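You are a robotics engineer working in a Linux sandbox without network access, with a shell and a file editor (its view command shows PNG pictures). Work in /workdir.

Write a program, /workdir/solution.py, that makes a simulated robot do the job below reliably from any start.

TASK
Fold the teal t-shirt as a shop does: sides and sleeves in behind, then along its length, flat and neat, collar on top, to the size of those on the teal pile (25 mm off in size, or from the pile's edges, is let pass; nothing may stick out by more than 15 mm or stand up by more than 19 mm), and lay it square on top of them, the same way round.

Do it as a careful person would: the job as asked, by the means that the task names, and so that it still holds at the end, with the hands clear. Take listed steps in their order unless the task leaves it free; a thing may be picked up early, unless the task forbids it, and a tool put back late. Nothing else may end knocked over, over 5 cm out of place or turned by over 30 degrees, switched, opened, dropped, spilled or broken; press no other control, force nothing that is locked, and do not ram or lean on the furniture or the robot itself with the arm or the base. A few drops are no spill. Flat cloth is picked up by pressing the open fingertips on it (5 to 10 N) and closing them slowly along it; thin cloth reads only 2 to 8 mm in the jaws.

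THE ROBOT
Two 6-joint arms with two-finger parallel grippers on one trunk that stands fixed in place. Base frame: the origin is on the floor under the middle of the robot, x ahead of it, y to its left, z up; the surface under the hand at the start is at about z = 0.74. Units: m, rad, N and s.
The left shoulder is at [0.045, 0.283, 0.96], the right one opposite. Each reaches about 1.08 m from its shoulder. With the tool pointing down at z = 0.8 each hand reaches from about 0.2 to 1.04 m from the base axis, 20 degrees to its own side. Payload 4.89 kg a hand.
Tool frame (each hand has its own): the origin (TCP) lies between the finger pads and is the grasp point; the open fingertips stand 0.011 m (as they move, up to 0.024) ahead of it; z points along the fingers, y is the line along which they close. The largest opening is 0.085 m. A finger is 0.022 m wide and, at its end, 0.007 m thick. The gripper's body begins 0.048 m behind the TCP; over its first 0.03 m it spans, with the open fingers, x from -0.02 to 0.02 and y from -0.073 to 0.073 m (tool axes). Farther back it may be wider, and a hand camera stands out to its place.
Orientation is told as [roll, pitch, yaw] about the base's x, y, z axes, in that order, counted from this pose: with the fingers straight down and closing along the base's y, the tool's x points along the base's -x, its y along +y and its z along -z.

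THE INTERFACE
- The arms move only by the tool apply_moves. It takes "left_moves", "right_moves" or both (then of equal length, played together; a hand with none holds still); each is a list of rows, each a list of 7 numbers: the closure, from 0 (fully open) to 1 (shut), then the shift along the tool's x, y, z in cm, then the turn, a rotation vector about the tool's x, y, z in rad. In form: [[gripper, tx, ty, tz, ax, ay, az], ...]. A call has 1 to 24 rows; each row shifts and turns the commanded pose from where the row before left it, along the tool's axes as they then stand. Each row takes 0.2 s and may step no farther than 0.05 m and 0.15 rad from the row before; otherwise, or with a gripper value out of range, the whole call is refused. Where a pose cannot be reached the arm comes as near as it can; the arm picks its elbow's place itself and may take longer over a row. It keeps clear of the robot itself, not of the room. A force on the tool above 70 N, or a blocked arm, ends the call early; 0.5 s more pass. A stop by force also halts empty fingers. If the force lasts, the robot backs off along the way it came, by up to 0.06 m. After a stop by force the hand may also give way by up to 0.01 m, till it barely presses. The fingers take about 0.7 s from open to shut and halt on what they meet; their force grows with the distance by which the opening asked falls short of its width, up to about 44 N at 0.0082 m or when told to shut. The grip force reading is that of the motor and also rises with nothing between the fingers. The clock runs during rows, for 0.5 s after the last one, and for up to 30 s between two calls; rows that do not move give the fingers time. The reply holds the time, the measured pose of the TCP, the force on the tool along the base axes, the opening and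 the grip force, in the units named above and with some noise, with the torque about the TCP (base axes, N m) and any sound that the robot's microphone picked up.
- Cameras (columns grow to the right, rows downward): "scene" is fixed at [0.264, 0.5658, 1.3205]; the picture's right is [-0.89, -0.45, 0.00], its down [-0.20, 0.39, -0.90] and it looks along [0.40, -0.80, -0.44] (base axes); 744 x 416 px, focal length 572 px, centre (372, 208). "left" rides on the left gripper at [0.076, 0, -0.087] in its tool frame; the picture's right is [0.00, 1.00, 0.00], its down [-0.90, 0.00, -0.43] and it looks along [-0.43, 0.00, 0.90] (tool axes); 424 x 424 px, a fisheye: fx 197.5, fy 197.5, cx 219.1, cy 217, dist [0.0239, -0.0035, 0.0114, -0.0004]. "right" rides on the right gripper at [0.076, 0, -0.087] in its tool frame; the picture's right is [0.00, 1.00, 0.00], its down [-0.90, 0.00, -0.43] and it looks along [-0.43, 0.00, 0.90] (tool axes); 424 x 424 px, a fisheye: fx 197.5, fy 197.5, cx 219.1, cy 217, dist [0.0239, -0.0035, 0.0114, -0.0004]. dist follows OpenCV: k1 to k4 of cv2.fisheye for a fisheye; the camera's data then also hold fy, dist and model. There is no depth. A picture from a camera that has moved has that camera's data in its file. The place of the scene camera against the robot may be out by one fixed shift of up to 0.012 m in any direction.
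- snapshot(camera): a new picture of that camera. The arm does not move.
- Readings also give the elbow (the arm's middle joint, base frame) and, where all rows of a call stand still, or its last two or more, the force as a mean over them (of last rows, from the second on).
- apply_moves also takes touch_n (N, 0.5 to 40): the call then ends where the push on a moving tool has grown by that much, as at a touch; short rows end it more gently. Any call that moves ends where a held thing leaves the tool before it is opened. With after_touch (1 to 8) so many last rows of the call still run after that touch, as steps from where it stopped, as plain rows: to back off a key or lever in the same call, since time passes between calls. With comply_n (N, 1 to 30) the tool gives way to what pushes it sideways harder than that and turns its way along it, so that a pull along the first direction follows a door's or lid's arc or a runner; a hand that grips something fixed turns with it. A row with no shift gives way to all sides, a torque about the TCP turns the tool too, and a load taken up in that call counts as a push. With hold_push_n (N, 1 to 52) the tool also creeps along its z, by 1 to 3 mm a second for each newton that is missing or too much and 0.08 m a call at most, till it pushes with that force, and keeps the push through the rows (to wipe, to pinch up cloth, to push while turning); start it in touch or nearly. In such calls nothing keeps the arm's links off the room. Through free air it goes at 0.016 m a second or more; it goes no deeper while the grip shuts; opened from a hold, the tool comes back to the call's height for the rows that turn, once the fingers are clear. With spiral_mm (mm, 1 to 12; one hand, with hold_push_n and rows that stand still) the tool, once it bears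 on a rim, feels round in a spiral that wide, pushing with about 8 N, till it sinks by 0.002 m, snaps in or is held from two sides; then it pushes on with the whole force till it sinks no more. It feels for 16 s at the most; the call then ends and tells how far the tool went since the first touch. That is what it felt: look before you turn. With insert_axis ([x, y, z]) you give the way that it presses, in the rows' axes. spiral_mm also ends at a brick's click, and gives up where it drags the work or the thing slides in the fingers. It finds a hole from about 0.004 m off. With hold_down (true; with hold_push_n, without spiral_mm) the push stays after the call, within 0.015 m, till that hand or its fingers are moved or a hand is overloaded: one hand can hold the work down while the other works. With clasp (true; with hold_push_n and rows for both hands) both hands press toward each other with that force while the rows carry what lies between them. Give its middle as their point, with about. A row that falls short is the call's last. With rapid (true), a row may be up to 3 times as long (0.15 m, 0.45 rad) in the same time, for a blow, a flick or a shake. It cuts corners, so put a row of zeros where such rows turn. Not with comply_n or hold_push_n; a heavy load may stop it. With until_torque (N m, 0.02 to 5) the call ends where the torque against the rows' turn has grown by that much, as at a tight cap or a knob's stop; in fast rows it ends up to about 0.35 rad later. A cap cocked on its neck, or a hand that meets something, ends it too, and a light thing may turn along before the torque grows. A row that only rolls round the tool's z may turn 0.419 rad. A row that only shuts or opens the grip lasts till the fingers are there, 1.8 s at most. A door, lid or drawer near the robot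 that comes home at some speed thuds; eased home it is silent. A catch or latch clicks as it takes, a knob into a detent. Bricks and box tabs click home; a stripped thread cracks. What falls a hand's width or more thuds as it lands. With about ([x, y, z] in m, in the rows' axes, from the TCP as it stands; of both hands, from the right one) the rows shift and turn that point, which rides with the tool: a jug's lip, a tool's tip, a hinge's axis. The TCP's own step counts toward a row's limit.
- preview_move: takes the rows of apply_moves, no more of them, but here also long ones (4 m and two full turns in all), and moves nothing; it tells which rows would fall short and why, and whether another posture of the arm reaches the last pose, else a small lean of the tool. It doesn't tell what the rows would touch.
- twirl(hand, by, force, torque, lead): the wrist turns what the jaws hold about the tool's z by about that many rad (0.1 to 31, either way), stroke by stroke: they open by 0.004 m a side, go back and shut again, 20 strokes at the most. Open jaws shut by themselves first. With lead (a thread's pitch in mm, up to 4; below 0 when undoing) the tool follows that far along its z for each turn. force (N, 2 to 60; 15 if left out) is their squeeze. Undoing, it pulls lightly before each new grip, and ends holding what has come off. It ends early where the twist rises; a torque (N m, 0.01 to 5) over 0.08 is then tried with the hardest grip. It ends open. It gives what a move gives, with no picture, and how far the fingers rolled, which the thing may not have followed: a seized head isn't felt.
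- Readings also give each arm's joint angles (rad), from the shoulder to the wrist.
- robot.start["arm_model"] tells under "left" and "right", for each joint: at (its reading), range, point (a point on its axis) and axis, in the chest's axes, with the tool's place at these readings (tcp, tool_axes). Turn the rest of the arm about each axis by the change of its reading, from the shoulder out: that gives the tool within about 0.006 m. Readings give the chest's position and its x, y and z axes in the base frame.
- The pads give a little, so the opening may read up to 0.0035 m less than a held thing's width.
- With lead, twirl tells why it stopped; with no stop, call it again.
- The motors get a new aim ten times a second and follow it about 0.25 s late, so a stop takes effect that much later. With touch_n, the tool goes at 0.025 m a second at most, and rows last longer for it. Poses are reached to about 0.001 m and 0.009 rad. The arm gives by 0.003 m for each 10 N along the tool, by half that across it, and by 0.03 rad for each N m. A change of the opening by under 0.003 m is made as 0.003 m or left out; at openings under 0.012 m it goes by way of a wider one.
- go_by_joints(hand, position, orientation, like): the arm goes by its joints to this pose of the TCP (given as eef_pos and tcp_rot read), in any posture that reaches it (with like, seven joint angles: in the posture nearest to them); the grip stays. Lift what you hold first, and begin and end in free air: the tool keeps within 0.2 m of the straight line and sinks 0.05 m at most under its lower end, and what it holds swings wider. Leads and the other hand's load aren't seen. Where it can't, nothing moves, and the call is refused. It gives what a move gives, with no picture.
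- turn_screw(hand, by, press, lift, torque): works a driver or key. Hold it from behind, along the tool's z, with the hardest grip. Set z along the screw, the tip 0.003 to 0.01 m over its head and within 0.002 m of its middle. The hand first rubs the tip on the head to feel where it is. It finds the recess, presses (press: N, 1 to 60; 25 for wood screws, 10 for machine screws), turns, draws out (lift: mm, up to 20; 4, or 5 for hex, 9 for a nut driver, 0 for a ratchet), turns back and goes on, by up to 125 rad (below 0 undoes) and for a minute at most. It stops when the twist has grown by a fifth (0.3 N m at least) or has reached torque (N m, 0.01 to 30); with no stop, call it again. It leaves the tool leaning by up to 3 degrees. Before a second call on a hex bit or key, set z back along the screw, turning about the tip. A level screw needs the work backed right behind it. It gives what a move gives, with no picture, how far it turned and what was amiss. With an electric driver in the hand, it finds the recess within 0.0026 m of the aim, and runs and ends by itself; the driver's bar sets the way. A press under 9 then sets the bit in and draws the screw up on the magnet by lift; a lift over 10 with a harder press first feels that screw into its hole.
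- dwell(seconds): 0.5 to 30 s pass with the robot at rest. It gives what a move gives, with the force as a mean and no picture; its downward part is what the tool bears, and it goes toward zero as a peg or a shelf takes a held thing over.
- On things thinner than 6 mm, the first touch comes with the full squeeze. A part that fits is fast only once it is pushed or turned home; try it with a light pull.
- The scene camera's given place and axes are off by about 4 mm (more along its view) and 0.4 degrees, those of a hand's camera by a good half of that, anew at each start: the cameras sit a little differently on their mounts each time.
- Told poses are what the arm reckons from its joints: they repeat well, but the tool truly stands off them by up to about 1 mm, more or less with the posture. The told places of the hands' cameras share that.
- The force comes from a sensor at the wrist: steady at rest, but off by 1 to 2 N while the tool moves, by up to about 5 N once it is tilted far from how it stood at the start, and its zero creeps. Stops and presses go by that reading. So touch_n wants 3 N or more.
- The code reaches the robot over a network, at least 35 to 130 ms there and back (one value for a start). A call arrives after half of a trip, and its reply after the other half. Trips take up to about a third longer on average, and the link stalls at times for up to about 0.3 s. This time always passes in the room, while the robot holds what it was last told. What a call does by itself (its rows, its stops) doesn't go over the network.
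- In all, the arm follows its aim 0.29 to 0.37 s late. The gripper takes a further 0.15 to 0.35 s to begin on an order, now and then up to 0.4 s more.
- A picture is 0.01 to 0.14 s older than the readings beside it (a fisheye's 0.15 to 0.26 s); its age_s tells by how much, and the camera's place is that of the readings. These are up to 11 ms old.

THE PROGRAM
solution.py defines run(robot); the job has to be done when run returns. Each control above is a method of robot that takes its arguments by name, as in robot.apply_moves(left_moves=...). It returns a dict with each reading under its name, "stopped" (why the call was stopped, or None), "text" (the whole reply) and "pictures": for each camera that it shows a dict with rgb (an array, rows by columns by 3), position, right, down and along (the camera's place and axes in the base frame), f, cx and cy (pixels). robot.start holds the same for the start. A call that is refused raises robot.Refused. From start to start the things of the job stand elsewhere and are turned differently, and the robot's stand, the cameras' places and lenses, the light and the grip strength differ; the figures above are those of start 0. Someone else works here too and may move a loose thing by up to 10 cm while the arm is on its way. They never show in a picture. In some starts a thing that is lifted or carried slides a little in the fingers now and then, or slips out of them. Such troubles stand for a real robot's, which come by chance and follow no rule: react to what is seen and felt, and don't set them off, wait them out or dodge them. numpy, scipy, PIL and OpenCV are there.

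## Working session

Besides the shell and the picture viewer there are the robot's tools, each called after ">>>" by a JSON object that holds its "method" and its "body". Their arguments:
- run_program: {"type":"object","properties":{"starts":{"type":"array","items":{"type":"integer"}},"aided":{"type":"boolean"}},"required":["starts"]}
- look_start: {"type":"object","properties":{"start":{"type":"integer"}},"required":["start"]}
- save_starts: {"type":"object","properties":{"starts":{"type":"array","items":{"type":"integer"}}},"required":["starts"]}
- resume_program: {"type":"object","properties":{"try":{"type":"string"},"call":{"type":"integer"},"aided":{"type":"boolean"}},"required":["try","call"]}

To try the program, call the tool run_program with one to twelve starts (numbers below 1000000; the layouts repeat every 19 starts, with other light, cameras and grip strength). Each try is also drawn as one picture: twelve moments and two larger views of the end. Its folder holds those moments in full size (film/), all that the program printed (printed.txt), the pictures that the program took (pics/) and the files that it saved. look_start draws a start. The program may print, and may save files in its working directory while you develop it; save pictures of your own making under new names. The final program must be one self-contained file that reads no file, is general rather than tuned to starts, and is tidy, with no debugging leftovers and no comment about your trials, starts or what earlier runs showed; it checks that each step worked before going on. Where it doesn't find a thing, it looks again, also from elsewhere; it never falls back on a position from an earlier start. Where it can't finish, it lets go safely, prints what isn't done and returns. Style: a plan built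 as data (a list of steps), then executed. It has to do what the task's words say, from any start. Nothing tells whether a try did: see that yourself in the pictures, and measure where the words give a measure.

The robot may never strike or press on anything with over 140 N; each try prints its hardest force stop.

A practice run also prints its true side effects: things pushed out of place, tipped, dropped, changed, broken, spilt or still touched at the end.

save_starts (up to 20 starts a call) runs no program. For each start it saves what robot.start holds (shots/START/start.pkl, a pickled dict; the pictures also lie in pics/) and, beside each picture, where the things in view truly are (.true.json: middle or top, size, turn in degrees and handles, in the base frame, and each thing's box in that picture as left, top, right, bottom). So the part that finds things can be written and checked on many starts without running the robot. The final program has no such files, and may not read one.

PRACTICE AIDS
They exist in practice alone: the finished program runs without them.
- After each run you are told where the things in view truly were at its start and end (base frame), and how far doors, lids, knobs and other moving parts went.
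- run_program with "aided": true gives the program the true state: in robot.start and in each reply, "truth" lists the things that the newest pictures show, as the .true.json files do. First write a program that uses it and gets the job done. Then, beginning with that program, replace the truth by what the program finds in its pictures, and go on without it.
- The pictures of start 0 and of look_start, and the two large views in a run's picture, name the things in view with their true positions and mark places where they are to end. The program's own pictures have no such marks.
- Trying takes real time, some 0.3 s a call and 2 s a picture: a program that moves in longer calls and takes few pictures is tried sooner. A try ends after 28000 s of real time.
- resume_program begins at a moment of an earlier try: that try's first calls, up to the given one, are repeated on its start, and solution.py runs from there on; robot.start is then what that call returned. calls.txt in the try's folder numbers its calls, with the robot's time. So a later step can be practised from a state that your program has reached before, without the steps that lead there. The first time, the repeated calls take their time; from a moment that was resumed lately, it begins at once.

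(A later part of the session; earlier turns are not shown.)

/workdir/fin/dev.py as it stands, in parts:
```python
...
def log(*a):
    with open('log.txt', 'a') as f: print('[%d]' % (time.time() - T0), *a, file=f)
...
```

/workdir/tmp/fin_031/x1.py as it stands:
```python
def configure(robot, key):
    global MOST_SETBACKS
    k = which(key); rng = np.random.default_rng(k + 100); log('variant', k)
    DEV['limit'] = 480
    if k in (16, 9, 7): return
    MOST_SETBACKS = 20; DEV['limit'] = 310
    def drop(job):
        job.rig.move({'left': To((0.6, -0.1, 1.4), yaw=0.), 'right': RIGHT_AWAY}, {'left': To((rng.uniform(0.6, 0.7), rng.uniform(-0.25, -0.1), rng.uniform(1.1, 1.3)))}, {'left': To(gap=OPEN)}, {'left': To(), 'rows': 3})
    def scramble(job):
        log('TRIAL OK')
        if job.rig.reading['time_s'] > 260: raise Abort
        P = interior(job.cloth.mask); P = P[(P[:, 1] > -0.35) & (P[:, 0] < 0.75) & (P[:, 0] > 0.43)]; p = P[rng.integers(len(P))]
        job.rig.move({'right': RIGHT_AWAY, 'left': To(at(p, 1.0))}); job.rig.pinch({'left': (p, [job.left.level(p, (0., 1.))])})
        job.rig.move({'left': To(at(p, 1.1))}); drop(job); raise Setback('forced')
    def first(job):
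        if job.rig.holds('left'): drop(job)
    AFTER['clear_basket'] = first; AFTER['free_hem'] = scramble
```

```bash
cd /workdir && ls && cat mk && cat fin/dev.py fin/x1.py fin/x2.py
```

```text
dry.py
fin
fp.py
fs.py
fv.py
g.py
g2.py
h.py
mk
mock.py
mock0.py
pics
q.py
runs
s2.py
shots
show.py
solution.py
src
start0
t1.py
t10.py
t11.py
t12.py
t13.py
t14.py
t15.py
t16.py
t2.py
t3.py
t4.py
t5.py
t6.py
t7.py
t8.py
t9.py
tmp
v.py
w.py
#!/bin/bash
cd /workdir; cat fin/a_geom.py fin/b_arms.py fin/c_sight.py > tmp/vis.py; cat tmp/vis.py fin/d_job.py > solution.py
[ -n "$1" ] && cat fin/dev.py fin/$1.py >> solution.py
python3 -c "import ast;ast.parse(open('solution.py').read())"

# ================================================================ development only
import pickle, time, traceback
T0 = time.time(); DEV = dict(tag='', limit=340)
def log(*a):
    with open('log.txt', 'a') as f: print('[%d]' % (time.time() - T0), *a, file=f)
def rnd(v): return [round(float(x), 3) for x in v]
class Abort(Exception): pass
_play = Rig.play
def play(self, *legs, **options):
    t0 = self.reading['time_s']; ok = _play(self, *legs, **options); r = self.reading
    log('%5.1f dt %.1f' % (r['time_s'], r['time_s'] - t0), *[(h[0], rnd(self.arms[h].tip), r[h + '_force'], r[h + '_finger_gap']) for h in HANDS if any(h in l for l in legs)],
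        '' if ok else 'NOT ARRIVED ' + str([l[:150] for l in r['text'].split('\n') if 'reach' in l or 'stopped' in l]))
    return ok
Rig.play = play
_look = Rig.look
def look(self, name, *legs):
    v = _look(self, name, *legs); r = DEV['snap']; T = {}
    for x in r.get('truth', []):
        if x['name'] not in T or x.get('top_z', 0) > T[x['name']].get('top_z', 0): T[x['name']] = x
    t = T.get('teal t-shirt', {})
    with open('shots.pkl', 'ab') as f: pickle.dump((DEV['tag'], v.picture, T, {h: (a.pos, a.gap) for h, a in self.arms.items()}), f)
    log('  SNAP', DEV['tag'], name, t.get('own_corners'), t.get('neck'), t.get('top_z')); DEV['truth'] = T
    return v
Rig.look = look
_reaches = Rig.reaches
def reaches(self, *legs):
    ok = _reaches(self, *legs)
    if not ok: log('  preview refused')
    return ok
Rig.reaches = reaches
_find = Cloth.find
def find(self, *a, **k):
    f, s = _find(self, *a, **k); log('  fit %.2f' % s, rnd(f.origin), round(f.angle, 2)); return f, s
Cloth.find = find
_edge = Cloth.edge
def edge(self, *a, **k):
    f, s = _edge(self, *a, **k); log('  edge misfit %.3f' % s, rnd(f.origin), round(f.angle, 3)); return f, s
Cloth.edge = edge
_relief = relief
def relief(views, pile):
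    uv, h = _relief(views, pile); log('  relief', rnd(np.percentile(h, [50, 95, 99.7]))); return uv, h
def stereo(job, tag, x, y, z):
    keep = DEV['tag']; DEV['tag'] = 'st_' + tag
    for dx, dy in ((-0.03, -0.08), (0.03, 0), (-0.03, 0.08)): job.rig.look('right', dict(right=To((x + dx, y + dy, z), OPEN, 0.), left=LEFT_AWAY))
    DEV['tag'] = keep
def fr(f): return f and rnd([*f.origin, f.angle])
AFTER = {}
def wrapped(step):
    def do(job):
        DEV['tag'] = step.do.__name__; log('STEP', DEV['tag'], job.rig.reading['time_s'])
        if job.rig.reading['time_s'] - DEV['t0'] > DEV['limit']: raise Abort
        try: step.do(job)
        except Setback as e: log('SETBACK', e); raise
        finally:
            if 'tray' in DEV['tag'] or 'basket' in DEV['tag'] or 'outline' in DEV['tag']:
                log('  seen pile', fr(job.pile), 'basket', fr(job.basket), 'truth', [(k[:6], x['centre'], x.get('yaw')) for k, x in DEV.get('truth', {}).items() if k in ('uniform tray', 'folded teal t-shirt', 'laundry basket')])
            if DEV['tag'] == 'see_strip':
                try: log('  widths', rnd([np.ptp(job.cloth.span(job.frame, 1, o)) for o in np.arange(-0.26, 0.27, 0.04)]))
                except Exception: pass
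        AFTER.get(step.do.__name__, lambda job: None)(job)
    do.__name__ = step.do.__name__
    return do
_run = run
def run(robot):
    global PLAN, MOST_SETBACKS
    MOST_SETBACKS = 4; DEV['t0'] = robot.start['time_s']
    bx = [t['centre'] for t in robot.start.get('truth', []) if t['name'] == 'laundry basket']
    key = tuple(round(v * 100) for v in robot.start['left_eef_pos'][:2] + robot.start['right_eef_pos'][:2])
    configure(robot, key)
    class Proxy:
        def __getattr__(s, n): return getattr(real, n)
        def snapshot(s, **k): DEV['snap'] = real.snapshot(**k); return DEV['snap']
    real = robot; robot = Proxy()
    table = {s.do: wrapped(s) for s in PLAN}
    PLAN = [Step(s.what, table[s.do], table.get(s.back_to, table[s.do])) for s in PLAN]
    Job.lift_shirt = table[Job.lift_shirt]
    try: _run(robot)
    except Abort: log('ABORT'); print('aborted')
    except Exception: log(traceback.format_exc()); print(traceback.format_exc()[-400:])
STARTS = [(63,22,57,-22),(54,25,57,-33),(56,21,58,-31),(61,29,51,-23),(54,14,66,-36),(54,14,63,-36),(53,17,51,-23),(59,15,65,-28),(54,16,69,-41),(53,17,51,-23),(58,23,63,-32),(62,19,68,-39),(56,25,52,-21),(54,15,53,-19),(58,14,61,-35),(61,18,66,-38),(57,19,61,-21),(62,30,63,-34),(60,28,59,-23)]
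def which(key): return int(np.argmin(norm(np.array(STARTS) - key)))
def configure(robot, key):
    global MOST_SETBACKS
    k = which(key); log('variant', k); DEV['limit'] = 640; MOST_SETBACKS = 8
    slips = {2: [('fold_onto_pile', 3, 'right')], 3: [('fold_onto_pile', 6, 'left')],
             4: [('lay_flat', 2, 'right'), ('tuck_first_side', 7, 'left')], 5: [('spread_by_tips', 1, 'left'), ('tuck_second_side', 3, 'right')]}.get(k, [])
    _carry = Rig.carry
    def carry(self, *legs):
        if slips and DEV['tag'] == slips[0][0] and (len(legs) > 4 or DEV['tag'] == 'spread_by_tips' and self.arms['left'].tip[2] > 1.2):
            _, n, name = slips.pop(0); self.move(*legs[:n]); log('SLIP', name); a = self.arms[name]
            self.play({name: To(gap=0.03)}, {name: To(), 'rows': 3}); self.play({name: a.shifted(0.03 * UP)}, {name: To(gap=0.0)}); raise Setback('forced slip')
        _carry(self, *legs)
    Rig.carry = carry
    def outline_(job):
        if k == 0 and job.folds == 1: raise Setback('forced')
        if k in (2, 3, 5) or k == 1 and job.folds > 1: raise Abort
    AFTER['see_outline'] = outline_
    if k == 1:
        Job.pat = lambda *a: None
        def flat(job): raise Setback('forced')
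        AFTER['return_tray'] = lambda job: None
        AFTER['see_flatness'] = flat
def configure(robot, key):
    job = Job(robot); rig = job.rig; job.pile = Frame((0.485, -0.06), 0.)
    rig.move(dict(left=To((0.6, 0.2, 1.1), 0.08), right=To((0.93, -0.3, 1.0), 0.08, np.pi / 2)))
    def pre(*legs):
        kept = {name: dict(vars(arm)) for name, arm in rig.arms.items()}
        parts = [rig.rows(leg, whole=True) for leg in legs]
        for name, arm in rig.arms.items(): vars(arm).update(kept[name])
        t = robot.preview_move(**{name + "_moves": [part[name][0] for part in parts] for name in HANDS})['text']
        return 'ok' if 'fall short' not in t else t.replace('\n', ' ')[:130]
    for x, y, D, a in ((0.80, -0.25, 0.137, 0.), (0.81, -0.275, 0.137, 0.), (0.79, -0.275, 0.15, -0.05), (0.81, -0.25, 0.12, 0.05), (0.80, -0.265, 0.122, -0.05), (0.78, -0.24, 0.15, 0.05)):
        near = np.array([x, y]); far = near + D * heading(a); yaw = min(np.pi + a, job.right.bearing(far) + 2.85); rl = job.right.lean_for(far, yaw)
        for ly in (-0.15, -0.3, -0.45, -0.6, -0.75):
            ll = job.left.lean_for(near, ly, 0.45)
            leg = lambda z, g=0.08: dict(left=To(at(near, z), g, ly, ll * heading(ly), z < 0.8), right=To(at(far, z), g, yaw, rl * heading(yaw), z < 0.8))
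            r = pre(leg(0.82), leg(0.78), leg(0.743)); log(x, y, D, a, ly, ll, rl, r)
            if r == 'ok':
                kept = {name: dict(vars(arm)) for name, arm in rig.arms.items()}; rig.rows(leg(0.743, 0.)); bar = Bar(rig)
                for name, arm in rig.arms.items(): vars(arm).update(kept[name])
                L = job.pile_legs(bar); end = [bar.to((0.312, -0.06), 0.813, keep=1., inward=0.1), bar.to((0.312, -0.06), 0.87, keep=1., inward=0.1)]
                log('    ', pre(leg(0.82), leg(0.743, 0.), *L, *end))
                break
    DEV['limit'] = -1
```

```bash
cd /workdir && grep -n -B8 -A8 "161.9" runs/034_start3/log.txt | cut -c1-330; grep -n "16[0-2]\.[0-9]" runs/034_start3/calls.txt | cut -c1-400 | head
```

```text
89-[1572] 154.1 dt 1.5 ('l', [0.44, -0.085, 0.766], [0.3, 0.4, -0.2], 0.0253) ('r', [0.44, -0.435, 0.766], [0.5, 0.3, 0.2], 0.0255) 
90-[1583] 155.4 dt 1.3 ('l', [0.44, -0.085, 0.826], [-0.1, 0.3, 0.2], 0.0255) ('r', [0.44, -0.435, 0.826], [0.3, 0.7, -0.7], 0.0255) 
91-[1595] 157.6 dt 2.2 ('l', [0.5, 0.4, 1.09], [0.2, -0.8, 0.5], 0.0848) ('r', [0.68, -0.2, 1.23], [-0.3, 1.0, -0.6], 0.0853) 
92-[1597]   SNAP free_hem right [[0.461, -0.46, 0.768], [0.403, -0.095, 0.747], [0.717, -0.083, 0.741], [0.916, -0.48, 0.769]] [0.921, -0.154, 0.746] 0.789
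93-[1597]   fit 0.68 [0.922, -0.238] 3.23
94-[1597]   fit 0.69 [0.286, -0.232] -0.22
95-[1597]   fit 0.74 [0.309, -0.411] 0.49
96-[1608] 160.4 dt 2.8 ('l', [0.417, -0.088, 0.74], [2.0, -1.9, 11.8], 0.052) ('r', [0.908, -0.483, 0.74], [-1.0, 0.2, 7.9], 0.0512) 
97:[1622] 161.9 dt 1.5 ('l', [0.418, -0.092, 0.747], [-0.3, 0.9, 3.9], 0.0385) ('r', [0.908, -0.483, 0.743], [-0.3, 1.2, 4.2], 0.0375) NOT ARRIVED ['stopped in row 2 (left hand): the held thing left the tool; the commanded pose is now the measured one']
98-[1638] 164.0 dt 2.1 ('l', [0.62, 0.03, 1.34], [0.3, 0.0, 0.3], 0.0) ('r', [0.62, -0.55, 1.34], [-0.2, 0.1, -0.7], 0.0) 
99-[1638] SETBACK a shut hand holds nothing
100-[1641] 165.9 dt 1.9 ('l', [0.62, 0.03, 1.34], [-0.1, -0.3, 0.1], 0.0452) 
101-[1643] 167.6 dt 1.7 ('r', [0.62, -0.55, 1.34], [-0.2, 0.1, 0.0], 0.0455) 
102-[1643] STEP lift_shirt 167.6
103-[1643] STEP clear_tray 167.6
104-[1643]   seen pile [0.505, -0.846, 0.0] basket [1.017, -0.783, -1.57] truth []
105-[1643] STEP clear_basket 167.6
77:77 160.4 s apply_moves
78:78 161.9 s apply_moves
```

```bash
cd /workdir && grep -n "STEP\|SETBACK" runs/034_start1/log.txt | head -30; sed -n 1,200p runs/034_start1/log.txt | awk '/STEP spread_by_tips/,/STEP see_flat/' | cut -c1-260 | head -60
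```

```text
2:[0] STEP survey 0.0
7:[6] STEP clear_tray 3.4
23:[42] STEP lift_shirt 26.5
28:[214] STEP clear_tray 38.4
30:[214] STEP clear_basket 38.4
41:[360] STEP take_tip 52.3
47:[584] STEP take_opposite_tip 68.8
54:[726] STEP spread_by_tips 82.9
60:[838] STEP free_hem 94.4
93:[1410] SETBACK I cannot find the shirt
96:[1414] STEP lift_shirt 154.7
97:[1414] STEP clear_tray 154.7
99:[1414] STEP clear_basket 154.7
101:[1414] STEP take_tip 154.7
110:[1428] SETBACK I cannot find the shirt
113:[1432] STEP lift_shirt 165.4
114:[1432] STEP clear_tray 165.4
116:[1432] STEP clear_basket 165.4
118:[1432] STEP take_tip 165.4
127:[1445] SETBACK I cannot find the shirt
130:[1448] STEP survey 176.7
135:[1456] STEP clear_tray 181.2
137:[1456] STEP lift_shirt 181.2
138:[1456] STEP clear_tray 181.2
140:[1456] STEP clear_basket 181.2
142:[1456] STEP take_tip 181.2
151:[1470] SETBACK I cannot find the shirt
154:[1474] STEP survey 193.1
159:[1483] STEP clear_tray 197.5
161:[1483] STEP lift_shirt 197.5
[726] STEP spread_by_tips 82.9
[747]  84.8 dt 1.9 ('l', [0.62, 0.043, 1.34], [-0.3, -1.4, -2.0], 0.0047) ('r', [0.62, -0.563, 1.34], [-0.4, 0.7, -0.7], 0.0029) 
[780]  88.2 dt 3.4 ('l', [0.616, 0.1, 1.338], [-0.5, -4.2, -1.4], 0.0047) ('r', [0.621, -0.62, 1.339], [-0.2, 3.3, -0.3], 0.0032) NOT ARRIVED ["stopped in row 8 (left hand): the force on the tool changed by as much as was asked; the commanded pose now lies on 
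[815]  91.4 dt 3.2 ('l', [0.44, 0.092, 0.766], [0.8, -2.0, 0.5], 0.0043) ('r', [0.44, -0.612, 0.766], [-0.5, 2.6, 0.1], 0.0032) 
[831]  93.0 dt 1.6 ('l', [0.44, 0.092, 0.766], [0.5, 0.6, 0.7], 0.0252) ('r', [0.44, -0.612, 0.766], [0.0, 0.6, 0.2], 0.0252) 
[838]  94.4 dt 1.4 ('l', [0.44, 0.092, 0.826], [0.3, 0.5, 0.5], 0.0252) ('r', [0.44, -0.612, 0.826], [-0.1, 0.3, -0.2], 0.0252) 
[838] STEP free_hem 94.4
[841]  96.5 dt 2.1 ('l', [0.5, 0.4, 1.09], [0.4, 0.9, -0.1], 0.085) ('r', [0.68, -0.2, 1.23], [-0.4, 0.2, 0.8], 0.0853) 
[842]   SNAP free_hem right [[0.696, -0.217, 0.742], [0.473, 0.081, 0.742], [0.619, 0.003, 0.741], [0.431, -0.624, 0.746]] [0.62, -0.361, 0.742] 0.788
[842]   fit 0.21 [0.716, -0.162] 2.71
[842]   fit 0.61 [0.022, -0.112] -0.25
[842]   fit 0.53 [0.043, -0.362] 0.48
[855]  99.1 dt 2.6 ('l', [0.426, 0.074, 0.74], [1.6, -1.9, 11.0], 0.0518) ('r', [0.692, -0.214, 0.74], [-1.0, -0.9, 9.9], 0.0508) 
[998] 110.6 dt 11.5 ('l', [0.426, 0.074, 0.741], [-1.9, -0.2, 17.9], 0.004) ('r', [0.692, -0.214, 0.741], [-1.7, 0.8, 7.0], 0.0043) 
[1033] 113.7 dt 3.1 ('l', [0.62, -0.064, 1.34], [-1.1, -2.1, -1.6], 0.0036) ('r', [0.62, -0.456, 1.34], [-0.3, 0.9, -0.4], 0.004) 
[1052] 116.2 dt 2.5 ('l', [0.621, -0.031, 1.339], [-1.0, -5.2, -1.4], 0.0036) ('r', [0.622, -0.491, 1.34], [-0.6, 3.4, -0.8], 0.0047) NOT ARRIVED ["stopped in row 5 (left hand): the force on the tool changed by as much as was asked; the commanded pose now lies
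[1089] 119.4 dt 3.2 ('l', [0.44, -0.038, 0.766], [0.1, -1.7, 0.7], 0.0036) ('r', [0.44, -0.482, 0.766], [0.7, 2.1, 0.0], 0.0043) 
[1122] 121.9 dt 2.5 ('l', [0.44, -0.038, 0.766], [0.1, 0.5, 0.8], 0.0256) ('r', [0.44, -0.482, 0.766], [-0.2, 0.1, 0.3], 0.0256) 
[1139] 123.2 dt 1.3 ('l', [0.44, -0.038, 0.826], [-0.2, 0.6, 0.6], 0.0256) ('r', [0.44, -0.482, 0.826], [-0.2, 0.0, -0.1], 0.0256) 
[1144] 125.4 dt 2.2 ('l', [0.5, 0.4, 1.09], [-0.4, 0.5, 0.2], 0.0853) ('r', [0.68, -0.2, 1.23], [-0.7, -0.2, 0.4], 0.0853) 
[1146]   SNAP free_hem right [[0.462, -0.489, 0.745], [0.491, -0.056, 0.749], [0.767, -0.045, 0.741], [0.876, -0.435, 0.741]] [0.878, -0.124, 0.742] 0.78
[1146]   fit 0.72 [0.896, -0.22] 3.05
[1146]   fit 0.60 [0.259, -0.092] -0.35
[1146]   fit 0.68 [0.259, -0.264] 0.29
[1165] 128.6 dt 3.2 ('l', [0.408, -0.04, 0.74], [1.4, -0.5, 11.1], 0.0511) ('r', [0.903, -0.063, 0.741], [-0.7, -0.2, 5.6], 0.0504) 
[1210] 131.9 dt 3.3 ('l', [0.408, -0.04, 0.741], [1.0, 0.1, 9.4], 0.0025) ('r', [0.903, -0.064, 0.741], [-4.7, -0.4, 7.0], 0.004) 
[1252] 134.5 dt 2.6 ('l', [0.62, -0.012, 1.34], [-0.8, -2.5, -0.6], 0.0025) ('r', [0.62, -0.508, 1.34], [-0.2, 1.3, -0.7], 0.004) 
[1276] 137.0 dt 2.5 ('l', [0.621, 0.022, 1.34], [-1.7, -5.8, -0.6], 0.0025) ('r', [0.621, -0.543, 1.339], [-0.3, 4.3, -0.3], 0.004) NOT ARRIVED ["stopped in row 5 (right hand): the force on the tool changed by as much as was asked; the commanded pose now lies 
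[1314] 140.2 dt 3.2 ('l', [0.44, 0.015, 0.766], [0.0, -1.6, 0.7], 0.0025) ('r', [0.44, -0.535, 0.766], [0.3, 2.6, 0.4], 0.004) 
[1328] 141.6 dt 1.4 ('l', [0.44, 0.015, 0.766], [-0.2, 0.0, 0.6], 0.0252) ('r', [0.44, -0.535, 0.766], [0.0, 0.3, 0.3], 0.0248) 
[1341] 142.9 dt 1.3 ('l', [0.44, 0.015, 0.826], [-0.8, 0.3, -0.2], 0.0252) ('r', [0.44, -0.535, 0.826], [-0.5, 0.3, 0.3], 0.0248) 
[1381] 145.2 dt 2.3 ('l', [0.5, 0.4, 1.09], [-0.1, 0.1, 0.3], 0.0853) ('r', [0.68, -0.2, 1.23], [-0.4, 0.4, 0.5], 0.0853) 
[1387]   SNAP free_hem right [[0.46, 0.51, 0.021], [0.588, 0.325, 0.059], [0.335, 0.409, 0.076], [0.329, 0.253, 0.001]] [0.376, 0.509, 0.002] 0.083
[1401] 146.9 dt 1.7 ('l', [0.5, 0.4, 1.09], [0.2, 0.1, 0.4], 0.0853) ('r', [0.62, -0.45, 1.2], [-0.3, 0.2, 0.2], 0.0853) 
[1403]   SNAP free_hem right [[0.458, 0.51, 0.017], [0.587, 0.328, 0.014], [0.325, 0.41, 0.048], [0.329, 0.253, 0.001]] [0.376, 0.509, 0.002] 0.079
[1405] 148.8 dt 1.9 ('l', [0.5, 0.4, 1.09], [0.1, 0.1, 0.3], 0.0853) ('r', [0.62, -0.75, 1.2], [-0.3, 0.2, -0.5], 0.0853) 
[1406]   SNAP free_hem right [[0.458, 0.51, 0.017], [0.587, 0.328, 0.014], [0.325, 0.41, 0.048], [0.329, 0.253, 0.001]] [0.376, 0.509, 0.002] 0.079
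[1409] 151.0 dt 2.2 ('l', [0.5, 0.4, 1.09], [-0.1, -0.1, 0.5], 0.0853) ('r', [0.62, -0.1, 1.2], [0.0, -0.3, 0.4], 0.0853) 
[1410]   SNAP free_hem right [[0.458, 0.51, 0.017], [0.587, 0.328, 0.014], [0.325, 0.41, 0.048], [0.329, 0.253, 0.001]] [0.376, 0.509, 0.002] 0.079
[1410] SETBACK I cannot find the shirt
[1412] 152.9 dt 1.9 ('r', [0.618, -0.099, 1.2], [0.0, 0.4, 0.0], 0.0454) 
[1414] 154.7 dt 1.8 ('l', [0.5, 0.4, 1.09], [-0.1, 0.2, -0.3], 0.0454) 
[1414] STEP lift_shirt 154.7
[1414] STEP clear_tray 154.7
[1414]   seen pile [0.502, -0.859, 0.0] basket [1.014, -0.778, -1.58] truth []
[1414] STEP clear_basket 154.7
[1414]   seen pile [0.502, -0.859, 0.0] basket [1.014, -0.778, -1.58] truth []
[1414] STEP take_tip 154.7
[1416] 156.0 dt 1.3 ('l', [0.5, 0.4, 1.09], [0.0, 0.0, 0.7], 0.0853) ('r', [0.68, -0.2, 1.23], [-0.9, 0.1, 0.7], 0.0853) 
[1417]   SNAP take_tip right [[0.458, 0.51, 0.017], [0.587, 0.328, 0.014], [0.325, 0.41, 0.048], [0.329, 0.253, 0.001]] [0.376, 0.509, 0.002] 0.079
[1419] 157.7 dt 1.7 ('l', [0.5, 0.4, 1.09], [0.3, -0.1, 1.0], 0.0853) ('r', [0.62, -0.45, 1.2], [0.2, 0.1, 0.3], 0.0853) 
[1420]   SNAP take_tip right [[0.458, 0.51, 0.017], [0.587, 0.328, 0.014], [0.325, 0.41, 0.048], [0.329, 0.253, 0.001]] [0.376, 0.509, 0.002] 0.079
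[1423] 159.5 dt 1.8 ('l', [0.5, 0.4, 1.09], [0.1, 0.1, 0.5], 0.0853) ('r', [0.62, -0.75, 1.2], [0.0, 0.5, -0.3], 0.0853) 
[1424]   SNAP take_tip right [[0.458, 0.51, 0.017], [0.587, 0.328, 0.014], [0.325, 0.41, 0.048], [0.329, 0.253, 0.001]] [0.376, 0.509, 0.002] 0.079
[1426] 162.0 dt 2.5 ('l', [0.5, 0.4, 1.09], [0.1, 0.4, 0.4], 0.0853) ('r', [0.62, -0.1, 1.2], [-0.2, -0.6, 0.0], 0.0853) 
[1428]   SNAP take_tip right [[0.458, 0.51, 0.017], [0.587, 0.328, 0.014], [0.325, 0.41, 0.048], [0.329, 0.253, 0.001]] [0.376, 0.509, 0.002] 0.079
[1428] SETBACK I cannot find the shirt
[1430] 163.7 dt 1.7 ('r', [0.621, -0.1, 1.199], [-0.2, 0.4, -0.4], 0.0454) 
[1432] 165.4 dt 1.7 ('l', [0.5, 0.401, 1.09], [0.4, 0.1, 0.1], 0.0454) 
[1432] STEP lift_shirt 165.4
```

```bash
cd /workdir && grep -l "left the tool" runs/0[123]*/log.txt | while read f; do awk -v f=$f '/STEP/{s=$3} /left the tool/{print f, s, substr($0,1,200)}' $f; done | cut -c1-260 | tail -30
echo; python3 - <<'E'
import re,glob
mx={}
for f in glob.glob('runs/03*/log.txt')+glob.glob('runs/02[6-9]*/log.txt'):
    s=''
    for l in open(f):
        if 'STEP' in l: s=l.split()[2]
        for m in re.finditer(r"\('([lr])', \[([^\]]*)\], \[[^\]]*\], ([0-9.]+)\)",l):
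            g=float(m.group(3))
            if 0.001<g<0.0235: mx.setdefault(s,[]).append(g)
for s,v in mx.items(): print(s,len(v),sorted(v)[-4:])
E
```

```text
runs/010_start1/log.txt  [1166] 105.8 rows 9 dt 3.6 ('l', [0.9078, 0.1126, 0.7667], [0.4, -0.1, 3.1], 0.0036) ('r', [0.8985, -0.3573, 0.7701], [-0.1, 0.2, 2.9], 0.0047)  stopped in row 9 (right hand): the held thing left the 
runs/012_start2/log.txt  [258] 118.1 rows 23 dt 1.3 ('l', [0.3888, 0.0067, 0.7907], [-0.2, 0.2, -0.3], 0.0) ('r', [0.3873, -0.2413, 0.7902], [0.7, 0.0, 0.1], 0.0) ['left', 'right'] stopped in row 4 (left hand): the held thing
runs/023_start1/log.txt lay_flat [671] 100.4 dt 3.8 ('l', [0.88, -0.055, 0.744], [-0.5, -2.0, 0.9], 0.005) ('r', [0.863, -0.499, 0.743], [-0.6, 1.8, 2.0], 0.0025) NOT ARRIVED ['stopped in row 9 (right hand): the held thing left the t
runs/023_start5/log.txt lay_flat [774] 106.2 dt 4.1 ('l', [0.888, -0.085, 0.744], [-0.5, -0.4, 1.9], 0.0036) ('r', [0.834, -0.525, 0.743], [0.5, 1.1, 0.9], 0.0065) NOT ARRIVED ['stopped in row 10 (left hand): the held thing left the 
runs/030_start14/log.txt return_tray [2889] 250.6 dt 1.3 ('r', [0.728, -0.913, 0.827], [0.0, 0.0, -0.3], 0.0405) NOT ARRIVED ['stopped in row 3 (right hand): the held thing left the tool; the commanded pose is now the measured one']
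runs/030_start14/log.txt return_tray [3227] 294.4 dt 1.3 ('r', [0.684, -0.792, 0.829], [-0.2, -0.3, 0.0], 0.0405) NOT ARRIVED ['stopped in row 3 (right hand): the held thing left the tool; the commanded pose is now the measured one']
runs/033_start12/log.txt pat_flat [3098] 359.4 dt 6.5 ('r', [0.694, -0.775, 0.845], [0.0, 0.5, 0.7], 0.0348) NOT ARRIVED ['stopped in row 1 (right hand): the held thing left the tool; the commanded pose is now the measured one']
runs/033_start12/log.txt pat_flat [3168] 365.9 dt 6.5 ('r', [0.55, -0.84, 0.845], [-1.3, 0.3, 0.0], 0.0348) NOT ARRIVED ['stopped in row 1 (right hand): the held thing left the tool; the commanded pose is now the measured one']
runs/033_start8/log.txt pat_flat [3425] 418.7 dt 7.5 ('r', [0.551, -0.856, 0.845], [0.1, -0.1, -0.4], 0.0448) NOT ARRIVED ['stopped in row 1 (right hand): the held thing left the tool; the commanded pose is now the measured one']
runs/034_start3/log.txt free_hem [1622] 161.9 dt 1.5 ('l', [0.418, -0.092, 0.747], [-0.3, 0.9, 3.9], 0.0385) ('r', [0.908, -0.483, 0.743], [-0.3, 1.2, 4.2], 0.0375) NOT ARRIVED ['stopped in row 2 (left hand): the held thing left the 

lift_shirt 73 [0.0071, 0.0075, 0.008, 0.0085]
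clear_basket 72 [0.0041, 0.0041, 0.0041, 0.0041]
take_tip 111 [0.0065, 0.0067, 0.0072, 0.0073]
take_opposite_tip 216 [0.0067, 0.0072, 0.0072, 0.0076]
spread_by_tips 415 [0.0067, 0.0072, 0.0072, 0.0072]
spread_by_sleeves 160 [0.0058, 0.006, 0.0061, 0.0061]
lay_flat 336 [0.0073, 0.0077, 0.0077, 0.0077]
tuck_first_side 133 [0.006, 0.0064, 0.0068, 0.0068]
tuck_second_side 128 [0.0049, 0.0053, 0.0056, 0.0063]
fold_onto_pile 121 [0.0085, 0.0087, 0.0088, 0.0092]
free_hem 582 [0.0067, 0.0067, 0.0068, 0.0075]
return_basket 22 [0.004, 0.004, 0.0041, 0.0041]
pat_flat 3 [0.0203, 0.0204, 0.0205]
lift_heap 12 [0.0064, 0.0064, 0.0065, 0.0065]
```

```bash
cd /workdir; cat dry.py | head -40
```

```text
import sys,os; from mock import *; from v import load
import cv2
def dry(start,**over):
    g={}; exec(open('solution.py').read(),g); G=type('G',(),{})(); G.__dict__=g; r=Mock(start); r.start['truth']=[]
    g['log']=lambda *a:(print(*a) if a[0] in('SETBACK',) or 'Trace' in str(a[0]) else None)
    conf=g['configure']; g['configure']=lambda *a:(conf(*a),g.update(over),g['DEV'].update(limit=900))
    import json,glob; T={}
    for f in glob.glob(f'runs/004_start{start or 1}/shots.pkl'):
        for p,TT in load(os.path.dirname(f))[0]: T.update({t['name']:t for t in TT})
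    F=lambda n:G.Frame(T[n]['centre'],np.radians(T[n]['yaw']+90)); st=dict(tray=F('uniform tray'),basket=F('laundry basket'),job=None)
    old={t:p for t,p,_,_ in load('runs/007_start5') if p['rgb'].shape[1]==424}
    def poly(P): return cv2.fillPoly(np.zeros(G.MAP_CELLS,'u1'),[G.cells_of(np.array(P))[:,::-1].astype('i4')],1)>0
    half=np.array(G.HEM+G.FLANK+G.SLEEVE+G.SHOULDER); whole=np.vstack([half,half[::-1]*[1,-1]])
    init=G.Job.__init__
    def I(s,rb): init(s,rb); st['job']=s
    G.Job.__init__=I
    class Fake(G.View):
        def basket(s,a): return st['job'].basket or st['basket']
        def pile(s,last=None,z=0): return st['job'].pile or st['tray']
        def tray(s,p): return p
        def teal(s,z):
            tag=G.DEV['tag']; W=1; w=G.STRIP_WIDTH
            if tag=='lift_shirt' and st['job'].folds: return np.zeros(G.MAP_CELLS,bool)
            if tag=='lift_shirt': return G.covered_by(st['basket'],(0.2,0.16))
            m=dict(take_tip='drag1',take_opposite_tip='drag2',see_sleeves='laid0',see_hem='laid1').get(tag)
            if m: return G.View.teal.__get__(real(old[m]))(z)
            if tag in('see_outline','pat_flat') or tag[:2]=='x_': return G.covered_by(st['job'].pile,G.PILE_SIZE)
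            if tag=='see_flat': f=G.Frame((1.04,-0.19 if W>0 else -0.15),np.pi); return poly(f.xy(whole))&~G.covered_by(G.Frame(f.xy((0.463,0)),0),(0.02,0.1))
            P=whole.copy(); h=w/2
            if tag=='see_first_side': P[:,1]=np.maximum(P[:,1],-h) if W>0 else np.minimum(P[:,1],h); return poly(G.Frame((0.998-h if W>0 else 0.44+h,-0.55),np.pi/2).xy(P))
            P[:,1]=np.clip(P[:,1],-h,h); return poly(G.Frame((0.998-h,-0.55),np.pi/2).xy(P))
    real=G.View; realteal=real.teal
    Fake.teal.__globals__
    def teal(s,z,f=Fake.teal):
        m=dict(take_tip='drag1',take_opposite_tip='drag2').get(G.DEV['tag'])
        if G.DEV['tag']=='free_hem': st['n']=st.get('n',0)+1; m=['laid1','laid0'][st['n']%2]
        return realteal(real(old[m]),z) if m else f(s,z)
    Fake.teal=teal; g['View']=Fake
    def rel(v,p):
        uv=np.random.default_rng(0).uniform(-1,1,(60000,2))*(0.178,0.135); return uv,0.02+0.012*np.sin(uv[:,0]*30)*np.cos(uv[:,1]*25)
```

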